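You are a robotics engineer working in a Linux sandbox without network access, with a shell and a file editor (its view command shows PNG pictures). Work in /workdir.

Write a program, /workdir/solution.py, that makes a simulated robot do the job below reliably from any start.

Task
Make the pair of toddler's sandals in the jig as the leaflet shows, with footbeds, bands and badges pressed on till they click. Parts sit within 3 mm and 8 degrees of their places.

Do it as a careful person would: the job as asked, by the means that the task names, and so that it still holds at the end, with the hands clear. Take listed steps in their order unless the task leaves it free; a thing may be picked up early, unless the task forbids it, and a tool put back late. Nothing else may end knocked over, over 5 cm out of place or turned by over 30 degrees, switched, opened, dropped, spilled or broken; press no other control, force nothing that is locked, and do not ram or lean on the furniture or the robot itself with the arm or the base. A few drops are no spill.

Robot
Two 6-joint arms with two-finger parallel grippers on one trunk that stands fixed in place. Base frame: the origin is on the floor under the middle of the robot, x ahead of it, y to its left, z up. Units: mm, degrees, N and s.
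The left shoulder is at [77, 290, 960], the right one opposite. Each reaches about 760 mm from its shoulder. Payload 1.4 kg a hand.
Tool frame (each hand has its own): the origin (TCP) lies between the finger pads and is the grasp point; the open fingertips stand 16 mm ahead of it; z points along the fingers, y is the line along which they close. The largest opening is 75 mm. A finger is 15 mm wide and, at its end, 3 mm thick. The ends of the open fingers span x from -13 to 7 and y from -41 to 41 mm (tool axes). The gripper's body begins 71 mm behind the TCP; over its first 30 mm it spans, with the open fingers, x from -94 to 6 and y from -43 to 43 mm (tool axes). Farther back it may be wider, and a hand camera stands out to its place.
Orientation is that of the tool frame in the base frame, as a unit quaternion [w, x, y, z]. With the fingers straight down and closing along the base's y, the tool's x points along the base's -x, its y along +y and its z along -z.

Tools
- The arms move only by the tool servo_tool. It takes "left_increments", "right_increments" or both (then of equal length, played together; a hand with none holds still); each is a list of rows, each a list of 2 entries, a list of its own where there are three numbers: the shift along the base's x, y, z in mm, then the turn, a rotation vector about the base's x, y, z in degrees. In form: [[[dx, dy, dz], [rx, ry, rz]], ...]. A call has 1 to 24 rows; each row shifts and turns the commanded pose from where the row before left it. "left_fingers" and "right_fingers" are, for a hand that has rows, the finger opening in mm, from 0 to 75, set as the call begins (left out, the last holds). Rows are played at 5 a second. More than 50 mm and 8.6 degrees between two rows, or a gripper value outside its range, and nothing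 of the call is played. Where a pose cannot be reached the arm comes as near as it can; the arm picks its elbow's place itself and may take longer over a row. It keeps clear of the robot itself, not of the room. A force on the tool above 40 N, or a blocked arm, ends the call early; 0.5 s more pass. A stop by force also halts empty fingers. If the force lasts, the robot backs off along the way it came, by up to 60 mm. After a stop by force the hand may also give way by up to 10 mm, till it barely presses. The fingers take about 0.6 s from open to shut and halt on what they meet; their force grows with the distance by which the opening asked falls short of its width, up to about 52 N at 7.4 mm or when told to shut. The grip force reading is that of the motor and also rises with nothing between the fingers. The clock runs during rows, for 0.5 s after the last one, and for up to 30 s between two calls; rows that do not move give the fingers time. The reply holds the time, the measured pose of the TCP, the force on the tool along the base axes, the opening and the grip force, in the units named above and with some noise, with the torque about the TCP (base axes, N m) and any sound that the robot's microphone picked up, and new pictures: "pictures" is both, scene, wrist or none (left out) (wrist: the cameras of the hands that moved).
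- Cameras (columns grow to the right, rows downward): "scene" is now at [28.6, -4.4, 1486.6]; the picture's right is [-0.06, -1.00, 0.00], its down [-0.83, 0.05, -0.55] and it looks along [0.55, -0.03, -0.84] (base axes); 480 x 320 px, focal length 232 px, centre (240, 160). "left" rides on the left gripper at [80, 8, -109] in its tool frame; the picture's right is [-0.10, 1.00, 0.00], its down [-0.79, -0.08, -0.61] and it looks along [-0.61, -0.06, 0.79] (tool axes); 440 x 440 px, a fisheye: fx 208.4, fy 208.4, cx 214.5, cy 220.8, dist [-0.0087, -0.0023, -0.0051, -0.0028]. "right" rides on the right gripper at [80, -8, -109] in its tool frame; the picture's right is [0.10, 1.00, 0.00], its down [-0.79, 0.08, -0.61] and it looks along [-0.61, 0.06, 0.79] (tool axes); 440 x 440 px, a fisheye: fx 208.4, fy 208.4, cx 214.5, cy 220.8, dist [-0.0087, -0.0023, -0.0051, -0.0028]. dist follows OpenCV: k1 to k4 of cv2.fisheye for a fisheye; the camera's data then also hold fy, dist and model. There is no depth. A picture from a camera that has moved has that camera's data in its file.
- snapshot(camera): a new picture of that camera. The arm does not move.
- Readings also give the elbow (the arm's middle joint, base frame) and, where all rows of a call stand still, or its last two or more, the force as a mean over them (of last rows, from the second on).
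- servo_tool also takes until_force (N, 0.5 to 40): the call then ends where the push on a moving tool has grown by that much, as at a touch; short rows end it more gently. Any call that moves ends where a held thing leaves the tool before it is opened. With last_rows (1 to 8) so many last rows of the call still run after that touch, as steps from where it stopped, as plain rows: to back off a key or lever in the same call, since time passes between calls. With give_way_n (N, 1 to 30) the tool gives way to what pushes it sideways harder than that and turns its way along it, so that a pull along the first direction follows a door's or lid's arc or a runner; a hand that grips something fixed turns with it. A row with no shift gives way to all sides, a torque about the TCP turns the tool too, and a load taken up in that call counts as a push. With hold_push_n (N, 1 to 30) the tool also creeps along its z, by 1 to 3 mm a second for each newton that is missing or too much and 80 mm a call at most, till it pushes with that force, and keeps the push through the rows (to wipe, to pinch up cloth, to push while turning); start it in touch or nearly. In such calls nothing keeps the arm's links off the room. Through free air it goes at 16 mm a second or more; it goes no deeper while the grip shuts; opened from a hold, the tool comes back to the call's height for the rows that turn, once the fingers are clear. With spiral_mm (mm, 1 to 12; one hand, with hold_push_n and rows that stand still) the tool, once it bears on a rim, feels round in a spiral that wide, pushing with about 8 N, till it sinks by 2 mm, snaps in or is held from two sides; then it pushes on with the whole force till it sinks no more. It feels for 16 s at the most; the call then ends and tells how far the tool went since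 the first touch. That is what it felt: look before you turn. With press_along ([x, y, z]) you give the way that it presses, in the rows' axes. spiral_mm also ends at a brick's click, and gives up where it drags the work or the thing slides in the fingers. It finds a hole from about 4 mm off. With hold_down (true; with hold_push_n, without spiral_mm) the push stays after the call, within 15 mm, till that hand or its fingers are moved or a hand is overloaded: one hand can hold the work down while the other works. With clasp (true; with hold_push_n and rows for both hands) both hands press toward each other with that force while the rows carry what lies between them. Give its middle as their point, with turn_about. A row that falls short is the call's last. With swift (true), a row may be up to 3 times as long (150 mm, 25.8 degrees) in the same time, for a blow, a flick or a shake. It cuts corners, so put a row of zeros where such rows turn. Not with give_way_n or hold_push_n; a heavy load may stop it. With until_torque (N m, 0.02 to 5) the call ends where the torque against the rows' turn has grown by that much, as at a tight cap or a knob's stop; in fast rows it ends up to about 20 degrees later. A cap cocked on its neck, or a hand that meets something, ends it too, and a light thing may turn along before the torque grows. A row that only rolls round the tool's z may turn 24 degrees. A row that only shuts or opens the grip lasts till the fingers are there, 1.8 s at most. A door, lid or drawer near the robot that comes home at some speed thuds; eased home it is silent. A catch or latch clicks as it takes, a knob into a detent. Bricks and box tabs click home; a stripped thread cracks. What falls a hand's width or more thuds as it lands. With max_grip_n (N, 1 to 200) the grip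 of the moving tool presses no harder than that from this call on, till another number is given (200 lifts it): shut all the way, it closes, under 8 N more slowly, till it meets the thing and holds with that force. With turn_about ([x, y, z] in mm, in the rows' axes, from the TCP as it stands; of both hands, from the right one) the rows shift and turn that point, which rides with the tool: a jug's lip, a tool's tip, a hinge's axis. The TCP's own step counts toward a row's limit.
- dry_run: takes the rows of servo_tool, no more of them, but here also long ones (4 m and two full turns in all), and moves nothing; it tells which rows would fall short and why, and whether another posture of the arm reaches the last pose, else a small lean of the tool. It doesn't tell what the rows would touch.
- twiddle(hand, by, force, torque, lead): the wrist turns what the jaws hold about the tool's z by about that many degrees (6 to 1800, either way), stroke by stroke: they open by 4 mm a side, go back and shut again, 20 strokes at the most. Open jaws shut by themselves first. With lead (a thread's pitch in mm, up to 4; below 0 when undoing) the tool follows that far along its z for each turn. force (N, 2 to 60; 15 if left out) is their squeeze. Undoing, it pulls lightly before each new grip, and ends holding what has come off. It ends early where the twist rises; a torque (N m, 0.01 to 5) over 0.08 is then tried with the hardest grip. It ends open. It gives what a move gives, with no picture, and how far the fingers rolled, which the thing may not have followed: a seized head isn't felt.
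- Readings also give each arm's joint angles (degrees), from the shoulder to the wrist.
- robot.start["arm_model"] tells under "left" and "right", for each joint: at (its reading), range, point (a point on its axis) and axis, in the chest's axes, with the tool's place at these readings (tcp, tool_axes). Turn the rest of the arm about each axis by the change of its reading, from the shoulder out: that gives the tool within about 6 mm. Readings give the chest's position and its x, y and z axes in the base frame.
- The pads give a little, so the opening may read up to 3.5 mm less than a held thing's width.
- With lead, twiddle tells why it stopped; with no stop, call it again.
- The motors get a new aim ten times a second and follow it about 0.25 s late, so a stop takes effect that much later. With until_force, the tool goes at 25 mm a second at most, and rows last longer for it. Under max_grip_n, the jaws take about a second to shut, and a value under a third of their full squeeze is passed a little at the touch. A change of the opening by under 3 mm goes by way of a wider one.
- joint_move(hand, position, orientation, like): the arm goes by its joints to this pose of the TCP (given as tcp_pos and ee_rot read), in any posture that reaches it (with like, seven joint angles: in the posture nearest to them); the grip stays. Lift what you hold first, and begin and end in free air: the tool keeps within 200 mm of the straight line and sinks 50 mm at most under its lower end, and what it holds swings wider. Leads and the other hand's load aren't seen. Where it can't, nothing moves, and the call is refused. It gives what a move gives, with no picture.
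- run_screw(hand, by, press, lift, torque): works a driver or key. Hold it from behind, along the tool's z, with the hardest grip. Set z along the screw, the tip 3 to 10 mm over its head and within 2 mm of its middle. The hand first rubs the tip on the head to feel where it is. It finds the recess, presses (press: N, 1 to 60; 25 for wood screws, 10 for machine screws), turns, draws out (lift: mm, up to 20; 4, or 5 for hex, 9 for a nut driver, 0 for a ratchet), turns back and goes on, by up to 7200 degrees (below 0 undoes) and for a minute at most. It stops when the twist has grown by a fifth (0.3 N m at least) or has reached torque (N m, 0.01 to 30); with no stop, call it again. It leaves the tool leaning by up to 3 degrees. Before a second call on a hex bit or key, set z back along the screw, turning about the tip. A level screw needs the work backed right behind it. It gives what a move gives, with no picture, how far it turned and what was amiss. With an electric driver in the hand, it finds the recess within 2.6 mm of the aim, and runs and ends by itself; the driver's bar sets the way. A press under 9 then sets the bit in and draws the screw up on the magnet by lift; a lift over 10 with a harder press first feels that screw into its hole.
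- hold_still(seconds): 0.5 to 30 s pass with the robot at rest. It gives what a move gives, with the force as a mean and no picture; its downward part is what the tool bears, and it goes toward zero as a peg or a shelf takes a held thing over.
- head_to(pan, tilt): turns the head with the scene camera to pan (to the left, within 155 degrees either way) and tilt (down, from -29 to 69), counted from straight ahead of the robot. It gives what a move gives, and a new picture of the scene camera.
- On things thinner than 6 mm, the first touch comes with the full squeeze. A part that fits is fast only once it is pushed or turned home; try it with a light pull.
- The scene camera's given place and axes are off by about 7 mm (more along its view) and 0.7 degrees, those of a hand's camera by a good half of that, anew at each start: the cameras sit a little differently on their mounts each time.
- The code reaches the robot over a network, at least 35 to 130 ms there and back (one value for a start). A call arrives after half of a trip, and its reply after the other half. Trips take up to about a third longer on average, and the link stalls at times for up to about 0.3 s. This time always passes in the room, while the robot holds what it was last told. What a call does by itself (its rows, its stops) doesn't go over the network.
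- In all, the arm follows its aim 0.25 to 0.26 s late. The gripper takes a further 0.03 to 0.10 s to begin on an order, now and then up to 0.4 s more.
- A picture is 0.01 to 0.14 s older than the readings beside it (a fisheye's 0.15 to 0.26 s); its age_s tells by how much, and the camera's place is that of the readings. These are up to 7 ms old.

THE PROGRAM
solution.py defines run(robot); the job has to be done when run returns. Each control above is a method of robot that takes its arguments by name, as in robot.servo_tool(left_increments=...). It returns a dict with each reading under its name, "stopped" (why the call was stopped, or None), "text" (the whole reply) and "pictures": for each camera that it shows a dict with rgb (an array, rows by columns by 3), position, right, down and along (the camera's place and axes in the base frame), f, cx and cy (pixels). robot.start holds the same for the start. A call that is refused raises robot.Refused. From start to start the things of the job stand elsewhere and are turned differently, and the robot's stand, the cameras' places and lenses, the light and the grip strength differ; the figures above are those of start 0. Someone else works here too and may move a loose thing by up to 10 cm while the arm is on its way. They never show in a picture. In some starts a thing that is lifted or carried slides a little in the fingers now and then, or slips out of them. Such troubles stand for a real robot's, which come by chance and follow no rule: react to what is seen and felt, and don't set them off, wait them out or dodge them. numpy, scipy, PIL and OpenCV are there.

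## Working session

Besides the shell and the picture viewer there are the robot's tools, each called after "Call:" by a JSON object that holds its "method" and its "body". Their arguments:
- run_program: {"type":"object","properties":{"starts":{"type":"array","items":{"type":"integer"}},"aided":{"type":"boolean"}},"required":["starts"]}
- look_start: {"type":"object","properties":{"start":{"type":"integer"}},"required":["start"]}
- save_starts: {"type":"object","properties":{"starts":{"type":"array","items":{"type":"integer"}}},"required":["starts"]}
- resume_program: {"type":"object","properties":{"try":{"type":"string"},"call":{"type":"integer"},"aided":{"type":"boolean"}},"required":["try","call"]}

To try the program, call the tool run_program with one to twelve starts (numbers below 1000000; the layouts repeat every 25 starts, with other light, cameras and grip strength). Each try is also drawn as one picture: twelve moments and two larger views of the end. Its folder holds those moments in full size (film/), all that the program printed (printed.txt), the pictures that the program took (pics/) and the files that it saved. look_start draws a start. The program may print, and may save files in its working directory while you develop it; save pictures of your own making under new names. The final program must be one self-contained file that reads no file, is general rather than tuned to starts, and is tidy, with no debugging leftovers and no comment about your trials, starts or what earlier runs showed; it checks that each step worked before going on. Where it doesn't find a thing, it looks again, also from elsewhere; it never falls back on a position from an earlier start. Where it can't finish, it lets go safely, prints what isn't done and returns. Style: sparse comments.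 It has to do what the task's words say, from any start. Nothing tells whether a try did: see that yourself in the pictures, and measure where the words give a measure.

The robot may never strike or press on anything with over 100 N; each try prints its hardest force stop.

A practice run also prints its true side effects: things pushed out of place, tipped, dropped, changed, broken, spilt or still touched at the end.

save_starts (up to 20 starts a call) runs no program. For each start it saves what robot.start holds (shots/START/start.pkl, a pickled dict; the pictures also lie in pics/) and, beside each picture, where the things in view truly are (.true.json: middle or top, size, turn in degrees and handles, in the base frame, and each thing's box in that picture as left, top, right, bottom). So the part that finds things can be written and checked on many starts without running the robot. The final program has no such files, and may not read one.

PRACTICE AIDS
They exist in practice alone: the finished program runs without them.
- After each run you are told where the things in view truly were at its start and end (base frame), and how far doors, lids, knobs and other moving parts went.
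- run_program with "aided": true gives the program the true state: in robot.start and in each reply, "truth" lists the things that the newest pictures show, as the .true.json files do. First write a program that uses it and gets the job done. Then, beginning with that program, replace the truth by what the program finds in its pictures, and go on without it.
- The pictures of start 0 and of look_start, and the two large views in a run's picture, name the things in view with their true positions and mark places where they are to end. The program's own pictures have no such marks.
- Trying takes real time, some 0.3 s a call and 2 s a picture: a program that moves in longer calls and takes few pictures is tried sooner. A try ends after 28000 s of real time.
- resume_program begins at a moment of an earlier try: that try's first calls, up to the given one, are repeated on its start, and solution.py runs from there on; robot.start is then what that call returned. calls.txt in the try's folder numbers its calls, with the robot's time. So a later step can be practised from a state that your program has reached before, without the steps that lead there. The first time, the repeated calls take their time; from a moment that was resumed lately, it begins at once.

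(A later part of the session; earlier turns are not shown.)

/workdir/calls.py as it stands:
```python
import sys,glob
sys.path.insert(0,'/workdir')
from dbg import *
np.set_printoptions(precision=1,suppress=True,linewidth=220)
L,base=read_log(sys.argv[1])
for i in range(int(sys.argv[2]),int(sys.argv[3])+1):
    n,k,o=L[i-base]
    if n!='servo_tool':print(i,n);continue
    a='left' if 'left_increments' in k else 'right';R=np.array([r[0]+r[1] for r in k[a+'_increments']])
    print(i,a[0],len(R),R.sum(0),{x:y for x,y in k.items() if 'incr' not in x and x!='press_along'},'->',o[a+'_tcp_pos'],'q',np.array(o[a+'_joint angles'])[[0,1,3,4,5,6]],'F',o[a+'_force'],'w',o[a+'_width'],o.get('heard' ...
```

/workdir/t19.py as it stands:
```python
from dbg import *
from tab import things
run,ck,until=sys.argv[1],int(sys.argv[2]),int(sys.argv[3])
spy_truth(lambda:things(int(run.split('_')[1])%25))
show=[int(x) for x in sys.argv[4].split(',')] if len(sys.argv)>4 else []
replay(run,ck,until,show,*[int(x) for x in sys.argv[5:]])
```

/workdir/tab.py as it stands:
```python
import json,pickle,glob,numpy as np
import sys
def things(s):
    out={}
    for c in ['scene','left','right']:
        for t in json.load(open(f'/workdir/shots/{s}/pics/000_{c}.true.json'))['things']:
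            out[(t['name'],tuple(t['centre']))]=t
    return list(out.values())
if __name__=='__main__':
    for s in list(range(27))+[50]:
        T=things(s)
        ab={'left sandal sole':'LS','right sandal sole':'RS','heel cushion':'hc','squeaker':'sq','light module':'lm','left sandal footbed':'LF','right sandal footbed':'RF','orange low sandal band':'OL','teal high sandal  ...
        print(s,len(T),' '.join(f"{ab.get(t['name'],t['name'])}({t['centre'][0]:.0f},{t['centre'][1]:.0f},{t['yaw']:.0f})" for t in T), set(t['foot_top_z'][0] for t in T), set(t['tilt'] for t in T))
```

```bash
cd /workdir; cat t42.py; OMP_NUM_THREADS=1 python3 t42.py 027 | cut -c1-220 | head -150
```

```text
import glob,re,sys,collections,numpy as np
S=collections.defaultdict(lambda:[0,0])
for f in sorted(sum([glob.glob(f'runs/{r}_start*/out.txt') for r in sys.argv[1:]],[])):
    name=None;seq=[]
    def flush():
        global seq
        if seq:
            k=name.split()[-1];S[k][0]+=1
            if len(seq)>1:S[k][1]+=1;print(f[5:17].replace('start',''),name,lean,'|',' | '.join(seq)[:230])
        seq=[]
    for l in open(f):
        m=re.match(r'plan (.*) (left|right) (-?\d+) ',l)
        if m:flush();name,lean=m[1],m[2][0]+m[3]
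        m=re.match(r'   miss \[([^\]]*)\] (\S+) \[[^\]]*\] (-?\d+)',l)
        if m:e=np.array(m[1].split(),float);seq.append(f'{e[0]:.1f},{e[1]:.1f} p{float(m[2]):.1f} t{e[4]:.0f} c{m[3]}')
    flush()
print(dict(S))
027_176 right squeaker l20 | 0.5,0.3 p4.4 t-0 c0 | -0.2,0.0 p4.1 t-0 c0 | 0.5,0.1 p4.5 t-0 c0 | 0.3,0.7 p3.0 t-1 c0
027_186 right light module r45 | 5.5,1.8 p8.6 t-1 c0 | 3.6,1.5 p8.3 t-1 c0 | 9.8,-0.0 p8.5 t-3 c0 | 12.5,2.7 p6.1 t-9 c0 | 0.9,-2.0 p4.2 t-0 c0 | 0.4,-0.1 p4.4 t0 c0 | 0.8,-0.7 p9.6 t0 c0 | 1.8,-3.1 p4.2 t-1 c0 | 7.0,1.4
027_186 left high band l20 | -1.6,0.7 p8.7 t0 c0 | 0.2,0.5 p-1.9 t-0 c1
027_187 left heel cushion l28 | -0.5,0.9 p7.8 t1 c0 | 1.7,-1.0 p9.2 t-0 c0 | 0.6,-0.6 p9.1 t-0 c0 | 0.7,0.1 p7.8 t-4 c0 | 0.2,-0.8 p9.1 t-0 c0 | 0.5,-0.4 p9.4 t-0 c0 | 0.6,-0.9 p9.2 t-0 c0 | 0.8,0.5 p7.4 t0 c0 | -0.2,0.3
027_187 right footbed r12 | 1.3,-0.7 p8.0 t-0 c0 | 0.0,0.3 p1.2 t-0 c1
027_187 left high band l12 | 0.7,-1.3 p9.9 t-0 c0 | -1.3,0.2 p9.4 t0 c0 | 1.9,-0.0 p-0.9 t-1 c1
027_188 right high band r12 | -0.9,0.0 p9.6 t-0 c0 | 0.8,-0.3 p-1.6 t-0 c1
027_191 left sole r12 | 0.8,0.7 p4.8 t-0 c0 | -0.0,0.6 p4.4 t0 c0 | -1.3,0.1 p4.5 t1 c0 | -1.3,0.7 p6.8 t-2 c0 | -1.1,0.5 p4.7 t1 c0 | 0.2,0.2 p4.0 t-0 c0 | -0.1,0.4 p4.1 t-0 c0
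027_191 right sole l40 | 4.1,0.3 p5.4 t-1 c0 | 3.1,-0.4 p5.0 t-1 c0 | 1.2,1.3 p3.5 t-0 c0 | -0.0,-2.9 p10.4 t-6 c0
027_191 right sole l40 | 4.6,1.0 p6.9 t-2 c0 | 4.0,1.1 p5.7 t-1 c0 | 3.9,0.9 p5.8 t-1 c0 | 4.8,-1.2 p10.3 t-6 c0 | 2.3,0.2 p4.7 t-1 c0 | 0.5,1.1 p3.6 t-0 c0 | -0.6,0.5 p3.8 t0 c0 | 3.8,1.8 p13.9 t-8 c0
027_191 right sole l45 | 5.2,0.2 p7.6 t-2 c0 | 1.9,1.0 p5.3 t-1 c0 | 2.1,0.2 p4.3 t-1 c0 | 1.2,-3.8 p13.4 t-7 c0
027_191 right sole r20 | 1.7,-0.6 p4.2 t-0 c0 | -0.5,-0.5 p3.6 t0 c0 | -1.1,-0.7 p3.9 t0 c0 | -0.9,0.7 p11.6 t-5 c0 | -0.6,-0.8 p3.6 t0 c0 | -0.4,-0.7 p3.3 t-0 c0 | -0.4,-0.1 p3.9 t0 c0
027_191 left squeaker l12 | -1.3,1.4 p4.3 t0 c0 | 0.8,-0.6 p4.2 t0 c0 | 0.3,-0.4 p4.5 t-0 c0 | 0.8,0.9 p3.1 t-2 c0
027_191 right light module r12 | 0.7,-0.5 p3.2 t0 c0 | 0.5,-0.6 p3.1 t-0 c0
027_191 right heel cushion r20 | -0.4,-0.5 p3.5 t0 c0 | 0.1,-0.3 p3.5 t-0 c0
027_191 left footbed l12 | 1.2,0.1 p5.6 t-0 c0 | 0.7,1.0 p5.2 t-0 c0 | 0.3,-0.8 p5.2 t0 c0 | 0.4,-0.5 p6.3 t-1 c0
027_191 left footbed l12 | 3.4,-0.5 p20.7 t-1 c0 | 3.4,-1.0 p20.8 t-1 c0 | 3.5,-0.9 p20.7 t-1 c0 | 3.9,-0.9 p22.8 t-1 c0
027_191 left footbed l12 | 3.2,-3.1 p25.0 t-1 c0 | 3.7,-3.8 p25.5 t-1 c0 | 5.6,-5.5 p25.5 t-1 c0 | 5.7,-4.7 p28.8 t-3 c0 | 3.5,-2.4 p24.4 t-1 c0 | 3.0,-2.8 p23.6 t-1 c0 | 1.7,-3.1 p21.6 t-1 c0 | 1.2,-3.1 p23.0 t-1 c0 | -
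027_191 left footbed l12 | 0.7,0.3 p14.2 t-0 c0 | 0.9,-0.3 p14.5 t-0 c0 | 0.1,-1.0 p14.2 t0 c0 | -1.2,-1.9 p14.8 t-1 c0 | -0.1,0.1 p14.1 t-0 c0 | 0.2,0.2 p14.3 t-0 c0 | 0.4,0.4 p13.9 t-0 c0 | -1.0,-1.5 p15.8 t-2 c0 | -0.
027_191 left footbed l20 | 0.8,0.2 p14.5 t-0 c0 | 1.3,-0.4 p14.6 t-0 c0 | 1.6,-0.9 p14.7 t-0 c0 | 1.3,-0.5 p18.2 t-3 c0 | 0.9,0.1 p14.2 t-0 c0 | 2.0,-1.3 p14.4 t-0 c0 | 2.3,-1.7 p15.2 t-1 c0 | 1.5,-2.0 p17.8 t-3 c0 | 2.4
027_191 left footbed l20 | 1.3,0.1 p14.9 t-0 c0 | 0.3,0.5 p14.1 t0 c0 | 0.5,-0.4 p13.9 t-0 c0 | -0.7,0.5 p18.2 t-3 c0 | 0.9,-0.1 p15.0 t-0 c0 | 1.0,-1.1 p15.7 t-0 c0 | 2.1,-1.1 p16.0 t-1 c0 | 2.2,-0.6 p18.6 t-3 c0 | 1.6,
027_191 left footbed l4 | 0.3,0.2 p13.6 t-0 c0 | 1.0,0.1 p14.0 t-0 c0 | 0.5,0.1 p14.3 t-0 c0 | 0.1,0.5 p13.2 t-0 c0 | -0.3,0.1 p13.6 t-0 c0 | -0.5,0.3 p14.9 t0 c0 | 0.4,-0.1 p13.7 t0 c0 | -0.5,-0.4 p12.4 t-0 c0 | -0.5,0.
027_191 left footbed l12 | 0.7,0.7 p13.6 t-0 c0 | 0.7,-0.0 p13.4 t-0 c0 | 0.9,0.2 p13.7 t-0 c0 | 1.0,0.5 p15.1 t-2 c0 | 1.0,-0.7 p14.2 t-0 c0 | 0.3,-0.5 p14.0 t-0 c0 | 0.1,0.1 p13.2 t0 c0 | -0.4,-0.1 p14.1 t-1 c0 | 0.6,-
027_196 right light module r20 | -1.0,-0.6 p5.4 t0 c0 | 1.4,1.0 p-0.4 t-0 c0
027_199 left sole l34 | 1.5,-0.1 p2.9 t-0 c0 | -0.1,0.4 p0.9 t0 c0
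027_199 left light module l45 | 2.8,-0.2 p8.3 t-1 c0 | 3.8,-0.1 p8.4 t-1 c0 | 2.6,-0.8 p8.6 t-1 c0 | 4.8,-3.0 p5.8 t-6 c0
027_199 left squeaker l34 | -0.1,0.3 p6.4 t0 c0 | 4.8,-3.1 p8.6 t-2 c0 | 1.4,-1.0 p8.4 t-0 c0 | 3.6,-2.9 p5.7 t-6 c0 | 1.0,-1.1 p8.8 t-0 c0 | 0.2,1.0 p2.1 t0 c0
027_199 left high band l34 | 0.5,0.0 p10.1 t0 c0 | -1.0,0.3 p10.2 t0 c0 | 1.9,-0.5 p10.1 t-0 c0 | 4.0,1.6 p8.8 t-4 c0
{'sole': [27, 6], 'module': [24, 4], 'squeaker': [23, 3], 'cushion': [23, 2], 'footbed': [28, 9], 'band': [39, 4], 'badge': [18, 0]}
```

```bash
cd /workdir; awk '/checkpoint .* left heel cushion/,/checkpoint .* right light/' runs/027_start187/out.txt | cut -c1-170 | grep -v "#.*force$" | head -70
```

```text
== checkpoint 154 left heel cushion
plan left heel cushion left 28 25.4 5 False
confirm left heel cushion 0.96 [653.61 341.88 747.99] tint 0.9919328
touch -0.01
confirm left heel cushion 0.98 [653.43 341.66 747.96] tint 0.89408696
grip 24.2 25.4 [-0.86  0.51 -2.29 -0.06  0.25  0.38]
refit left heel cushion 0.93 (7, 0) [-2.73  0.17 -4.78 -0.1  -1.07  0.05]
watch {'jig': 0.95, 'rim': None, 'left sole': 1.0, 'right sole': 0.99} [ 0.47  0.2  -0.4  -0.17 -0.03  0.09]
refit left heel cushion 0.97 None [-2.73  0.17 -4.78 -0.1  -1.08  0.05]
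watch {'jig': 0.9, 'rim': None, 'left sole': 0.98, 'right sole': 0.97} [ 0.34 -0.16  0.08 -0.08 -0.05  0.09]
   near [-0.48  0.57  9.15  0.12  0.07  0.11]
   miss [-0.51  0.89  7.68  0.57  0.51  0.05] 7.85 [-3.3  2.9  2.1] 0
   near [ 0.88 -0.2   9.73  0.08 -0.02  0.01]
   miss [ 1.66 -0.96  9.1  -0.15 -0.31  0.  ] 9.18 [-2.9  2.3  1.5] 0
   near [-0.03 -0.41  9.82 -0.15 -0.07 -0.14]
   miss [ 0.6  -0.61  9.01 -0.23 -0.27 -0.13] 9.08 [-2.9  1.6  0.6] 0
   # 186 the left tool went since the first touch: [-0.2, 0.4, -1.5]
   miss [ 0.71  0.09  6.54 -4.16 -4.26 -1.12] 7.84 [ 0.9 -1.2 10.3] 0
refit left heel cushion 0.82 None [-2.73  0.17 -4.78 -0.1  -1.08  0.05]
watch {'jig': 0.97, 'rim': None, 'left sole': 0.83, 'right sole': 1.0} [ 0.2  -0.17 -0.38 -0.02 -0.02 -0.04]
refit left heel cushion 0.96 None [-2.73  0.17 -4.78 -0.1  -1.08  0.05]
watch {'jig': 0.95, 'rim': None, 'left sole': 0.99, 'right sole': 1.0} [ 0.19 -0.23  0.19 -0.01  0.05 -0.07]
   near [-0.09 -0.11  9.46 -0.02 -0.07  0.11]
   miss [ 0.25 -0.84  9.05 -0.13 -0.05  0.01] 9.08 [0.7 1.2 2.7] 0
   near [ 0.42 -0.26  9.45 -0.02 -0.07 -0.02]
   miss [ 0.48 -0.42  9.34 -0.02 -0.07  0.03] 9.36 [-2.1  0.1  1. ] 0
   near [ 0.48 -0.42  9.34 -0.02 -0.07  0.03]
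   miss [ 0.55 -0.91  9.14 -0.14 -0.05 -0.05] 9.17 [-1.6  0.3  1. ] 0
   # 202 the left tool went since the first touch: [0.0, 0.6, -1.2]
   miss [ 0.77  0.45  6.71 -3.31  0.23 -1.66] 7.44 [-3.4 -1.7  9. ] 0
refit left heel cushion 0.99 None [-2.73  0.17 -4.78 -0.1  -1.08  0.05]
watch {'jig': 0.92, 'rim': None, 'left sole': 0.92, 'right sole': 1.0} [-0.19 -0.63 -0.39 -0.03  0.07 -0.06]
refit left heel cushion 0.92 None [-2.73  0.17 -4.78 -0.1  -1.08  0.05]
watch {'jig': 0.89, 'rim': None, 'left sole': 1.0, 'right sole': 1.0} [ 0.32 -0.45  0.02  0.01  0.03 -0.11]
   near [-0.09  0.5  10.33  0.12  0.13  0.13]
   miss [-0.22  0.29  8.92 -0.03  0.07  0.11] 8.94 [-1.2  1.2  2.5] 0
   near [-0.22  0.29  8.92 -0.03  0.07  0.11]
   miss [-0.01 -0.02  8.73  0.04  0.17  0.01] 8.77 [-0.9  0.5  2.1] 0
   near [-0.01 -0.02  8.73  0.04  0.17  0.01]
   miss [ 0.08 -0.35  8.82 -0.13  0.12  0.06] 8.86 [-1.6  1.4  0.2] 0
   # 215 the left tool went since the first touch: [0.0, 0.6, -1.2]
   miss [ 0.61  0.92  6.47 -3.47 -0.16 -1.4 ] 7.23 [-1.3 -1.7  8.7] 0
refit left heel cushion 0.96 None [-2.73  0.17 -4.78 -0.1  -1.08  0.05]
watch {'jig': 0.95, 'rim': None, 'left sole': 0.92, 'right sole': 1.0} [-0.3  -0.29 -0.5   0.    0.1   0.08]
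refit left heel cushion 0.87 None [-2.73  0.17 -4.78 -0.1  -1.08  0.05]
watch {'jig': 0.94, 'rim': None, 'left sole': 1.0, 'right sole': 1.0} [-0.01 -0.47  0.11 -0.04  0.05 -0.03]
   near [-0.56  0.22  9.41  0.11  0.15  0.16]
   miss [ 0.05 -0.05  8.7   0.07  0.05  0.14] 8.72 [-0.1  0.   4.2] 0
   near [ 0.05 -0.05  8.7   0.07  0.05  0.14]
   miss [-0.1  -0.95  8.4  -0.14  0.13  0.09] 8.44 [-0.8  0.1  4. ] 0
   near [0.23 0.36 9.39 0.15 0.01 0.18]
   miss [-0.14  0.67  8.    0.2   0.14  0.15] 8.06 [-1.7  0.9  3. ] 0
   # 231 the left tool went since the first touch: [-0.5, 0.2, -4.8]
   miss [-1.21  1.31  1.56  0.34  0.68 -0.19] 1.73 [-5.4  3.8 10.9] 0
watch {'jig': 0.89, 'rim': None, 'left sole': 1.0, 'right sole': 0.98} [ 0.36  0.46 -0.78 -0.1   0.03  0.03]
refit left heel cushion 0.94 None [ 0.24 -0.5   0.45 -0.02 -0.02  0.  ]
inspect left heel cushion 0.94 0.77 [ 0.28 -0.55  0.46 -0.02 -0.01  0.02]
== checkpoint 234 right light module
```

```bash
cd /workdir; OMP_NUM_THREADS=1 python3 t19.py 027_187 154 180 2>&1 | grep -v watch | cut -c1-170 | head -30; python3 calls.py 027_187 155 178 | cut -c1-250
```

```text
plan left heel cushion left 28 25.4 5 False
confirm left heel cushion 0.96 [653.61 341.88 747.99] tint 0.9919328
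      TRUE err [0.2 2.  0.6] yaw -0 tilt 0/0 z 748
touch -0.01
confirm left heel cushion 0.98 [653.43 341.66 747.96] tint 0.89408696
      TRUE err [-0.   1.8  0.6] yaw -0 tilt 0/0 z 748
grip 24.2 25.4 [-0.86  0.51 -2.29 -0.06  0.25  0.38]
refit left heel cushion 0.93 (7, 0) [-2.73  0.17 -4.78 -0.1  -1.07  0.05]
      TRUE err [-2.6  2.5  1.9] yaw -0 tilt 1/0 z 805
refit left heel cushion 0.97 None [-2.73  0.17 -4.78 -0.1  -1.08  0.05]
      TRUE err [-1.2  2.6  1.1] yaw 0 tilt 0/1 z 784
   near [-0.48  0.57  9.15  0.12  0.07  0.11]
   miss [-0.51  0.89  7.68  0.57  0.51  0.05] 7.85 [-3.3  2.9  2.1] 0
   near [ 0.88 -0.2   9.73  0.08 -0.02  0.01]
   miss [ 1.66 -0.96  9.1  -0.15 -0.31  0.  ] 9.18 [-2.9  2.3  1.5] 0
155 l 18 [160.2 327.1 -10.5  -4.  -15.3  29.8] {'left_fingers': 43.4} -> [638.8, 335.3, 804.6] q [-3.6 60.7 55.7 33.3 88.9 -3. ] F [1.1, 0.2, 0.9] w 43.5  
156 snapshot
157 l 3 [  0.4   1.4 -21.4   0.3  -0.2  -0.4] {'until_force': 14} -> [638.7, 336.6, 783.2] q [-3.7 62.  58.4 29.  88.8 -3.3] F [-1.0, -0.7, 1.1] w 43.5  
158 l 24 [  0.    0.  -34.8   0.    0.    0. ] {'until_force': 6} -> [637.5, 337.0, 768.8] q [-3.8 63.2 59.2 27.1 88.8 -3.3] F [3.4, -0.3, -0.1] w 43.5  stopped in row 10 
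159 l 21 [  0.    0.  -30.6   0.    0.    0. ] {'until_force': 9} -> [639.3, 336.6, 762.3] q [-3.7 64.  59.2 25.9 88.8 -3.3] F [-1.4, -0.6, 3.1] w 43.2  stopped in row 12 
160 l 17 [  0.    0.  -24.1   0.    0.    0. ] {'until_force': 9} -> [639.3, 336.5, 762.2] q [-3.7 64.  59.3 25.9 88.8 -3.3] F [-1.4, -1.0, 2.4] w 43.2  stopped in row 8 (
161 snapshot
162 l 3 [-0.3 -2.5  7.8  0.3  0.2 -0.4] {} -> [638.3, 334.0, 766.6] q [-3.5 63.9 58.4 27.5 88.8 -3.4] F [-2.1, -0.1, -1.4] w 43.5  
163 l 3 [ 0.7  0.   3.4  0.2 -0.3 -0. ] {} -> [638.5, 333.5, 768.9] q [-3.3 63.4 58.8 27.3 88.9 -3.6] F [2.6, 0.3, -1.1] w 43.5  
164 l 1 [0. 0. 0. 0. 0. 0.] {'left_fingers': 0.0} -> [639.9, 333.6, 772.4] q [-3.4 63.2 58.4 27.6 88.8 -3.8] F [0.9, 0.0, -0.7] w 24.2  
165 l 3 [ 0.  0. 22.  0.  0.  0.] {} -> [639.2, 334.1, 790.0] q [-3.4 61.8 57.  30.7 88.8 -3.8] F [0.8, 0.9, -1.5] w 24.2  
166 l 24 [-206.5 -324.5   41.7    0.1    0.   -44.2] {} -> [431.5, 9.1, 833.2] q [37.7 33.4 98.  18.4 87.4 -6.3] F [3.5, -2.8, -0.9] w 24.2  
167 l 3 [-2.3 -1.8 -8.8 -0.  -0.2 -0.3] {} -> [429.8, 7.3, 825.8] q [38.  34.  99.3 16.3 87.4 -6.6] F [0.2, -0.5, 0.1] w 24.2  
168 snapshot
169 l 3 [ -0.6  -0.5 -23.1   0.7   1.   -0.1] {'until_force': 14} -> [429.7, 7.1, 804.3] q [38.1 36.8 99.6 13.8 87.5 -6.6] F [0.4, 0.0, 1.0] w 24.2  
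170 snapshot
171 l 3 [-0.5  0.1 -5.1  0.2  0.4 -0. ] {} -> [429.0, 8.0, 798.3] q [38.  37.7 99.5 13.6 87.3 -6.6] F [-3.1, 1.6, 0.9] w 24.2  
172 l 19 [  0.    0.  -27.2   0.    0.    0. ] {'until_force': 6} -> [429.1, 7.7, 797.5] q [38.1 37.9 99.4 13.7 87.4 -6.5] F [-3.0, 2.6, 1.8] w 24.2  stopped in row 4 (
173 l 18 [  0.    0.  -26.4   0.    0.    0. ] {'until_force': 9} -> [429.2, 8.2, 796.8] q [38.  38.2 98.8 14.4 87.4 -6.6] F [-3.3, 2.9, 2.1] w 24.2  stopped in row 5 (
174 l 3 [ 0.2 -0.5  1.8 -0.4 -0.4 -0. ] {} -> [428.7, 7.8, 797.3] q [38.1 37.8 99.8 13.2 87.3 -6.7] F [1.5, -0.4, 0.6] w 24.2  
175 l 3 [ 1.4  0.8  1.4 -0.1  0.1  0.2] {} -> [429.7, 9.0, 797.5] q [37.9 37.8 99.7 13.3 87.3 -6.7] F [-1.2, 1.3, -0.5] w 24.2  
176 l 3 [ 0.2 -0.7  1.2 -0.1  0.  -0. ] {} -> [430.9, 7.9, 798.9] q [37.9 37.8 99.3 13.5 87.2 -6.6] F [-2.2, 1.2, 0.4] w 24.2  
177 l 19 [  0.    0.  -27.7   0.    0.    0. ] {'until_force': 6} -> [431.3, 7.2, 798.4] q [37.9 37.9 99.3 13.3 87.3 -6.7] F [-2.5, 1.6, 2.2] w 24.2  stopped in row 5 (
178 l 19 [  0.    0.  -27.2   0.    0.    0. ] {'until_force': 9} -> [431.4, 7.0, 798.3] q [38.  37.9 99.4 13.1 87.3 -6.7] F [-2.9, 2.3, 1.5] w 24.2  stopped in row 4 (
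```

```bash
cd /workdir; grep -h "^refit" runs/02[4-7]_start*/out.txt | grep -E "module|squeaker|cushion|badge" | grep -v None | awk '{print}' | cut -c1-120 | grep -v "(0, 0)" | head -40; grep -h "^refit" runs/027_start*/out.txt | grep -vE "module|squeaker|cushion|badge" | grep -v None | cut -c1-120 | head -40
```

```text
refit left light module 0.24 (7, 0) [-1.15 -4.81  4.05 -0.   -0.   -0.85]
refit left light module 0.89 (7, 0) [-0.54 -0.11 -3.11 -0.14  0.59  0.66]
refit right light module 0.82 (3.5, 0) [ 0.51 -0.78 -0.3  -0.03  0.11  0.55]
refit left star badge 0.8 (3.5, 0) [ 0.62  0.93 -1.73  0.38 -0.3  -0.55]
refit left light module 0.25 (-3.5, 0) [-0.43  0.73 -2.49 -0.13 -0.01  1.12]
refit left light module 0.92 (3.5, 0) [ 0.02 -0.24  0.74  0.15 -0.19 -0.16]
refit left light module 0.9 (7, 0) [-0.5   0.17 -0.48  0.04 -0.1   0.06]
refit left light module 0.9 (-7, 0) [ 4.91  0.21  3.92  0.11 -0.06  0.04]
refit left light module 0.45 (3.5, 0) [ 0.05 -0.21  4.97 -0.17  0.02 -3.95]
refit right light module 0.38 (-3.5, 0) [-0.08 -0.03 -5.69  0.03 -0.01  0.93]
refit left light module 0.73 (-3.5, 0) [ 2.48  0.12  3.78  0.26  0.62 -0.48]
refit left light module 0.96 (3.5, 0) [-0.48  0.11 -2.35  0.12  1.32 -0.2 ]
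refit left heel cushion 0.93 (3.5, 0) [ 1.41 -0.33  0.95  0.11  0.15 -0.2 ]
refit left star badge 0.87 (3.5, 0) [-1.17  0.46 -1.28 -0.15 -0.12  0.22]
refit left light module 0.84 (7, 0) [-2.39  0.16 -2.39  0.19 -0.9  -0.12]
refit right light module 0.83 (3.5, 0) [-0.29 -0.01 -0.37  0.69 -0.06 -1.24]
refit right light module 0.91 (3.5, 0) [-2.85  0.18 -2.6   0.85 -0.   -1.56]
refit right flower badge 0.73 (3.5, 0) [-0.34 -0.27 -0.97 -0.06 -0.28 -0.16]
refit left heel cushion 0.93 (7, 0) [-2.73  0.17 -4.78 -0.1  -1.07  0.05]
refit right light module 0.98 (3.5, 0) [-0.72 -0.06 -2.74  0.2  -1.   -0.29]
refit left squeaker 0.8 (3.5, 0) [-0.34 -0.19  2.21  0.06 -0.11 -0.01]
refit left squeaker 0.96 (3.5, 0) [-1.29  0.   -1.57  0.08 -0.52 -0.06]
refit left light module 0.91 (3.5, 0) [-0.41  0.11 -4.39 -0.42  0.55  0.3 ]
refit right high band 0.91 (7, 0) [-2.78  0.07 -1.68 -0.3   2.89 -0.15]
refit left high band 0.93 (0, 0) [-1.88 -0.22 -0.14 -0.02 -0.15  0.24]
refit right high band 0.92 (3.5, 0) [-2.87 -0.    0.61  0.01 -0.62 -0.55]
refit left high band 0.95 (0, 0) [-1.39 -0.24 -1.37  0.45 -1.43  0.28]
refit left sole 0.91 (0, 0) [-2.29  0.04 -1.34 -0.03 -0.06  0.04]
refit left high band 0.9 (0, 0) [-1.37  0.07 -1.44 -0.01 -0.77  0.02]
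refit left high band 0.96 (0, 0) [-0.41 -0.85  0.44 -1.56 -0.64  0.37]
refit left high band 0.94 (0, 0) [-1.15 -0.04 -1.63  0.26 -0.25  0.15]
refit right low band 0.93 (0, 0) [-2.72  0.05  0.77  0.1  -0.2  -0.31]
refit right high band 0.91 (7, 0) [-3.84 -0.08 -3.29 -0.58 -1.23 -0.18]
refit left sole 1.0 (0, 0) [-0.18 -0.19  0.36  0.02 -2.65 -0.49]
refit left sole 0.98 (0, 0) [-0.32 -0.21  0.82  0.27 -5.68 -0.43]
refit left sole 1.0 (0, 0) [-0.51 -0.22  1.16  0.27 -9.1  -0.38]
refit right sole 0.72 (-3.5, 0) [ 0.49 -0.1  -0.17 -0.13 -1.25  0.05]
refit right sole 0.72 (-3.5, 0) [ 0.71 -0.08 -0.33 -0.24 -3.2   0.11]
refit right sole 0.71 (0, 0) [-0.29 -0.53  0.71 -0.75 -5.53 -0.7 ]
refit right sole 0.56 (-3.5, 0) [ 2.32  0.4   1.53  0.44 -5.01 -0.38]
refit right sole 0.72 (7, 0) [-2.58  0.15  1.39  0.15 -5.51  0.51]
refit right sole 0.72 (0, -9) [ -2.63   0.02   1.74   0.29 -10.07   0.52]
refit right sole 0.72 (-3.5, 0) [ 0.07  0.07 -0.35  0.51 -1.22  0.69]
refit right sole 0.73 (0, 0) [-0.09  0.06 -0.13  0.52 -2.98  0.63]
refit right sole 0.72 (0, 0) [-0.08  0.04  0.06  0.5  -4.52  0.68]
refit right sole 0.63 (3.5, 0) [-1.99  0.5   0.05 -0.06 -1.48  0.62]
refit right sole 0.69 (0, 0) [-0.91  0.25  0.28  0.45 -1.79  1.07]
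refit right sole 0.7 (-3.5, 0) [-0.43  0.2  -0.12  0.62 -3.82  1.13]
refit right sole 0.68 (-3.5, 0) [-0.36  0.15  0.3   0.76 -6.48  1.15]
refit right sole 0.68 (3.5, 0) [-0.72  0.21  0.69  0.73 -9.85  0.94]
refit right sole 0.69 (0, 9) [-1.15  0.2   0.37  0.45 -3.65  1.06]
refit right sole 0.69 (0, 0) [-1.02  0.17  0.64  0.66 -7.01  1.05]
refit right sole 0.83 (0, -9) [ -1.12   0.05   1.32   0.84 -13.37   0.59]
refit right sole 0.7 (-3.5, 0) [-1.09  0.2   0.32  0.74 -1.1   0.98]
refit right sole 0.71 (-3.5, 0) [-0.74  0.18  0.36  0.77 -2.88  1.25]
refit right sole 0.7 (0, 0) [-1.17  0.22  0.83  0.82 -5.27  1.26]
refit right sole 0.74 (0, 9) [-1.89  0.21  0.67  0.88  0.11  1.05]
refit right sole 0.54 (-7, -9) [ 2.83  0.35  2.23  1.21 -8.68  0.61]
refit right sole 0.74 (3.5, 0) [-1.78  0.15  1.4   0.76 -8.43  0.82]
refit right sole 0.93 (0, 0) [-1.18  0.03  0.39  0.25 -2.25  0.42]
refit right sole 0.93 (0, 0) [-1.31  0.01  0.76  0.27 -5.53  0.42]
refit right sole 0.98 (0, 0) [-1.47  0.    1.15  0.21 -8.74  0.42]
refit right sole 0.94 (0, 0) [-1.69 -0.    0.94  0.32 -5.99  0.39]
```

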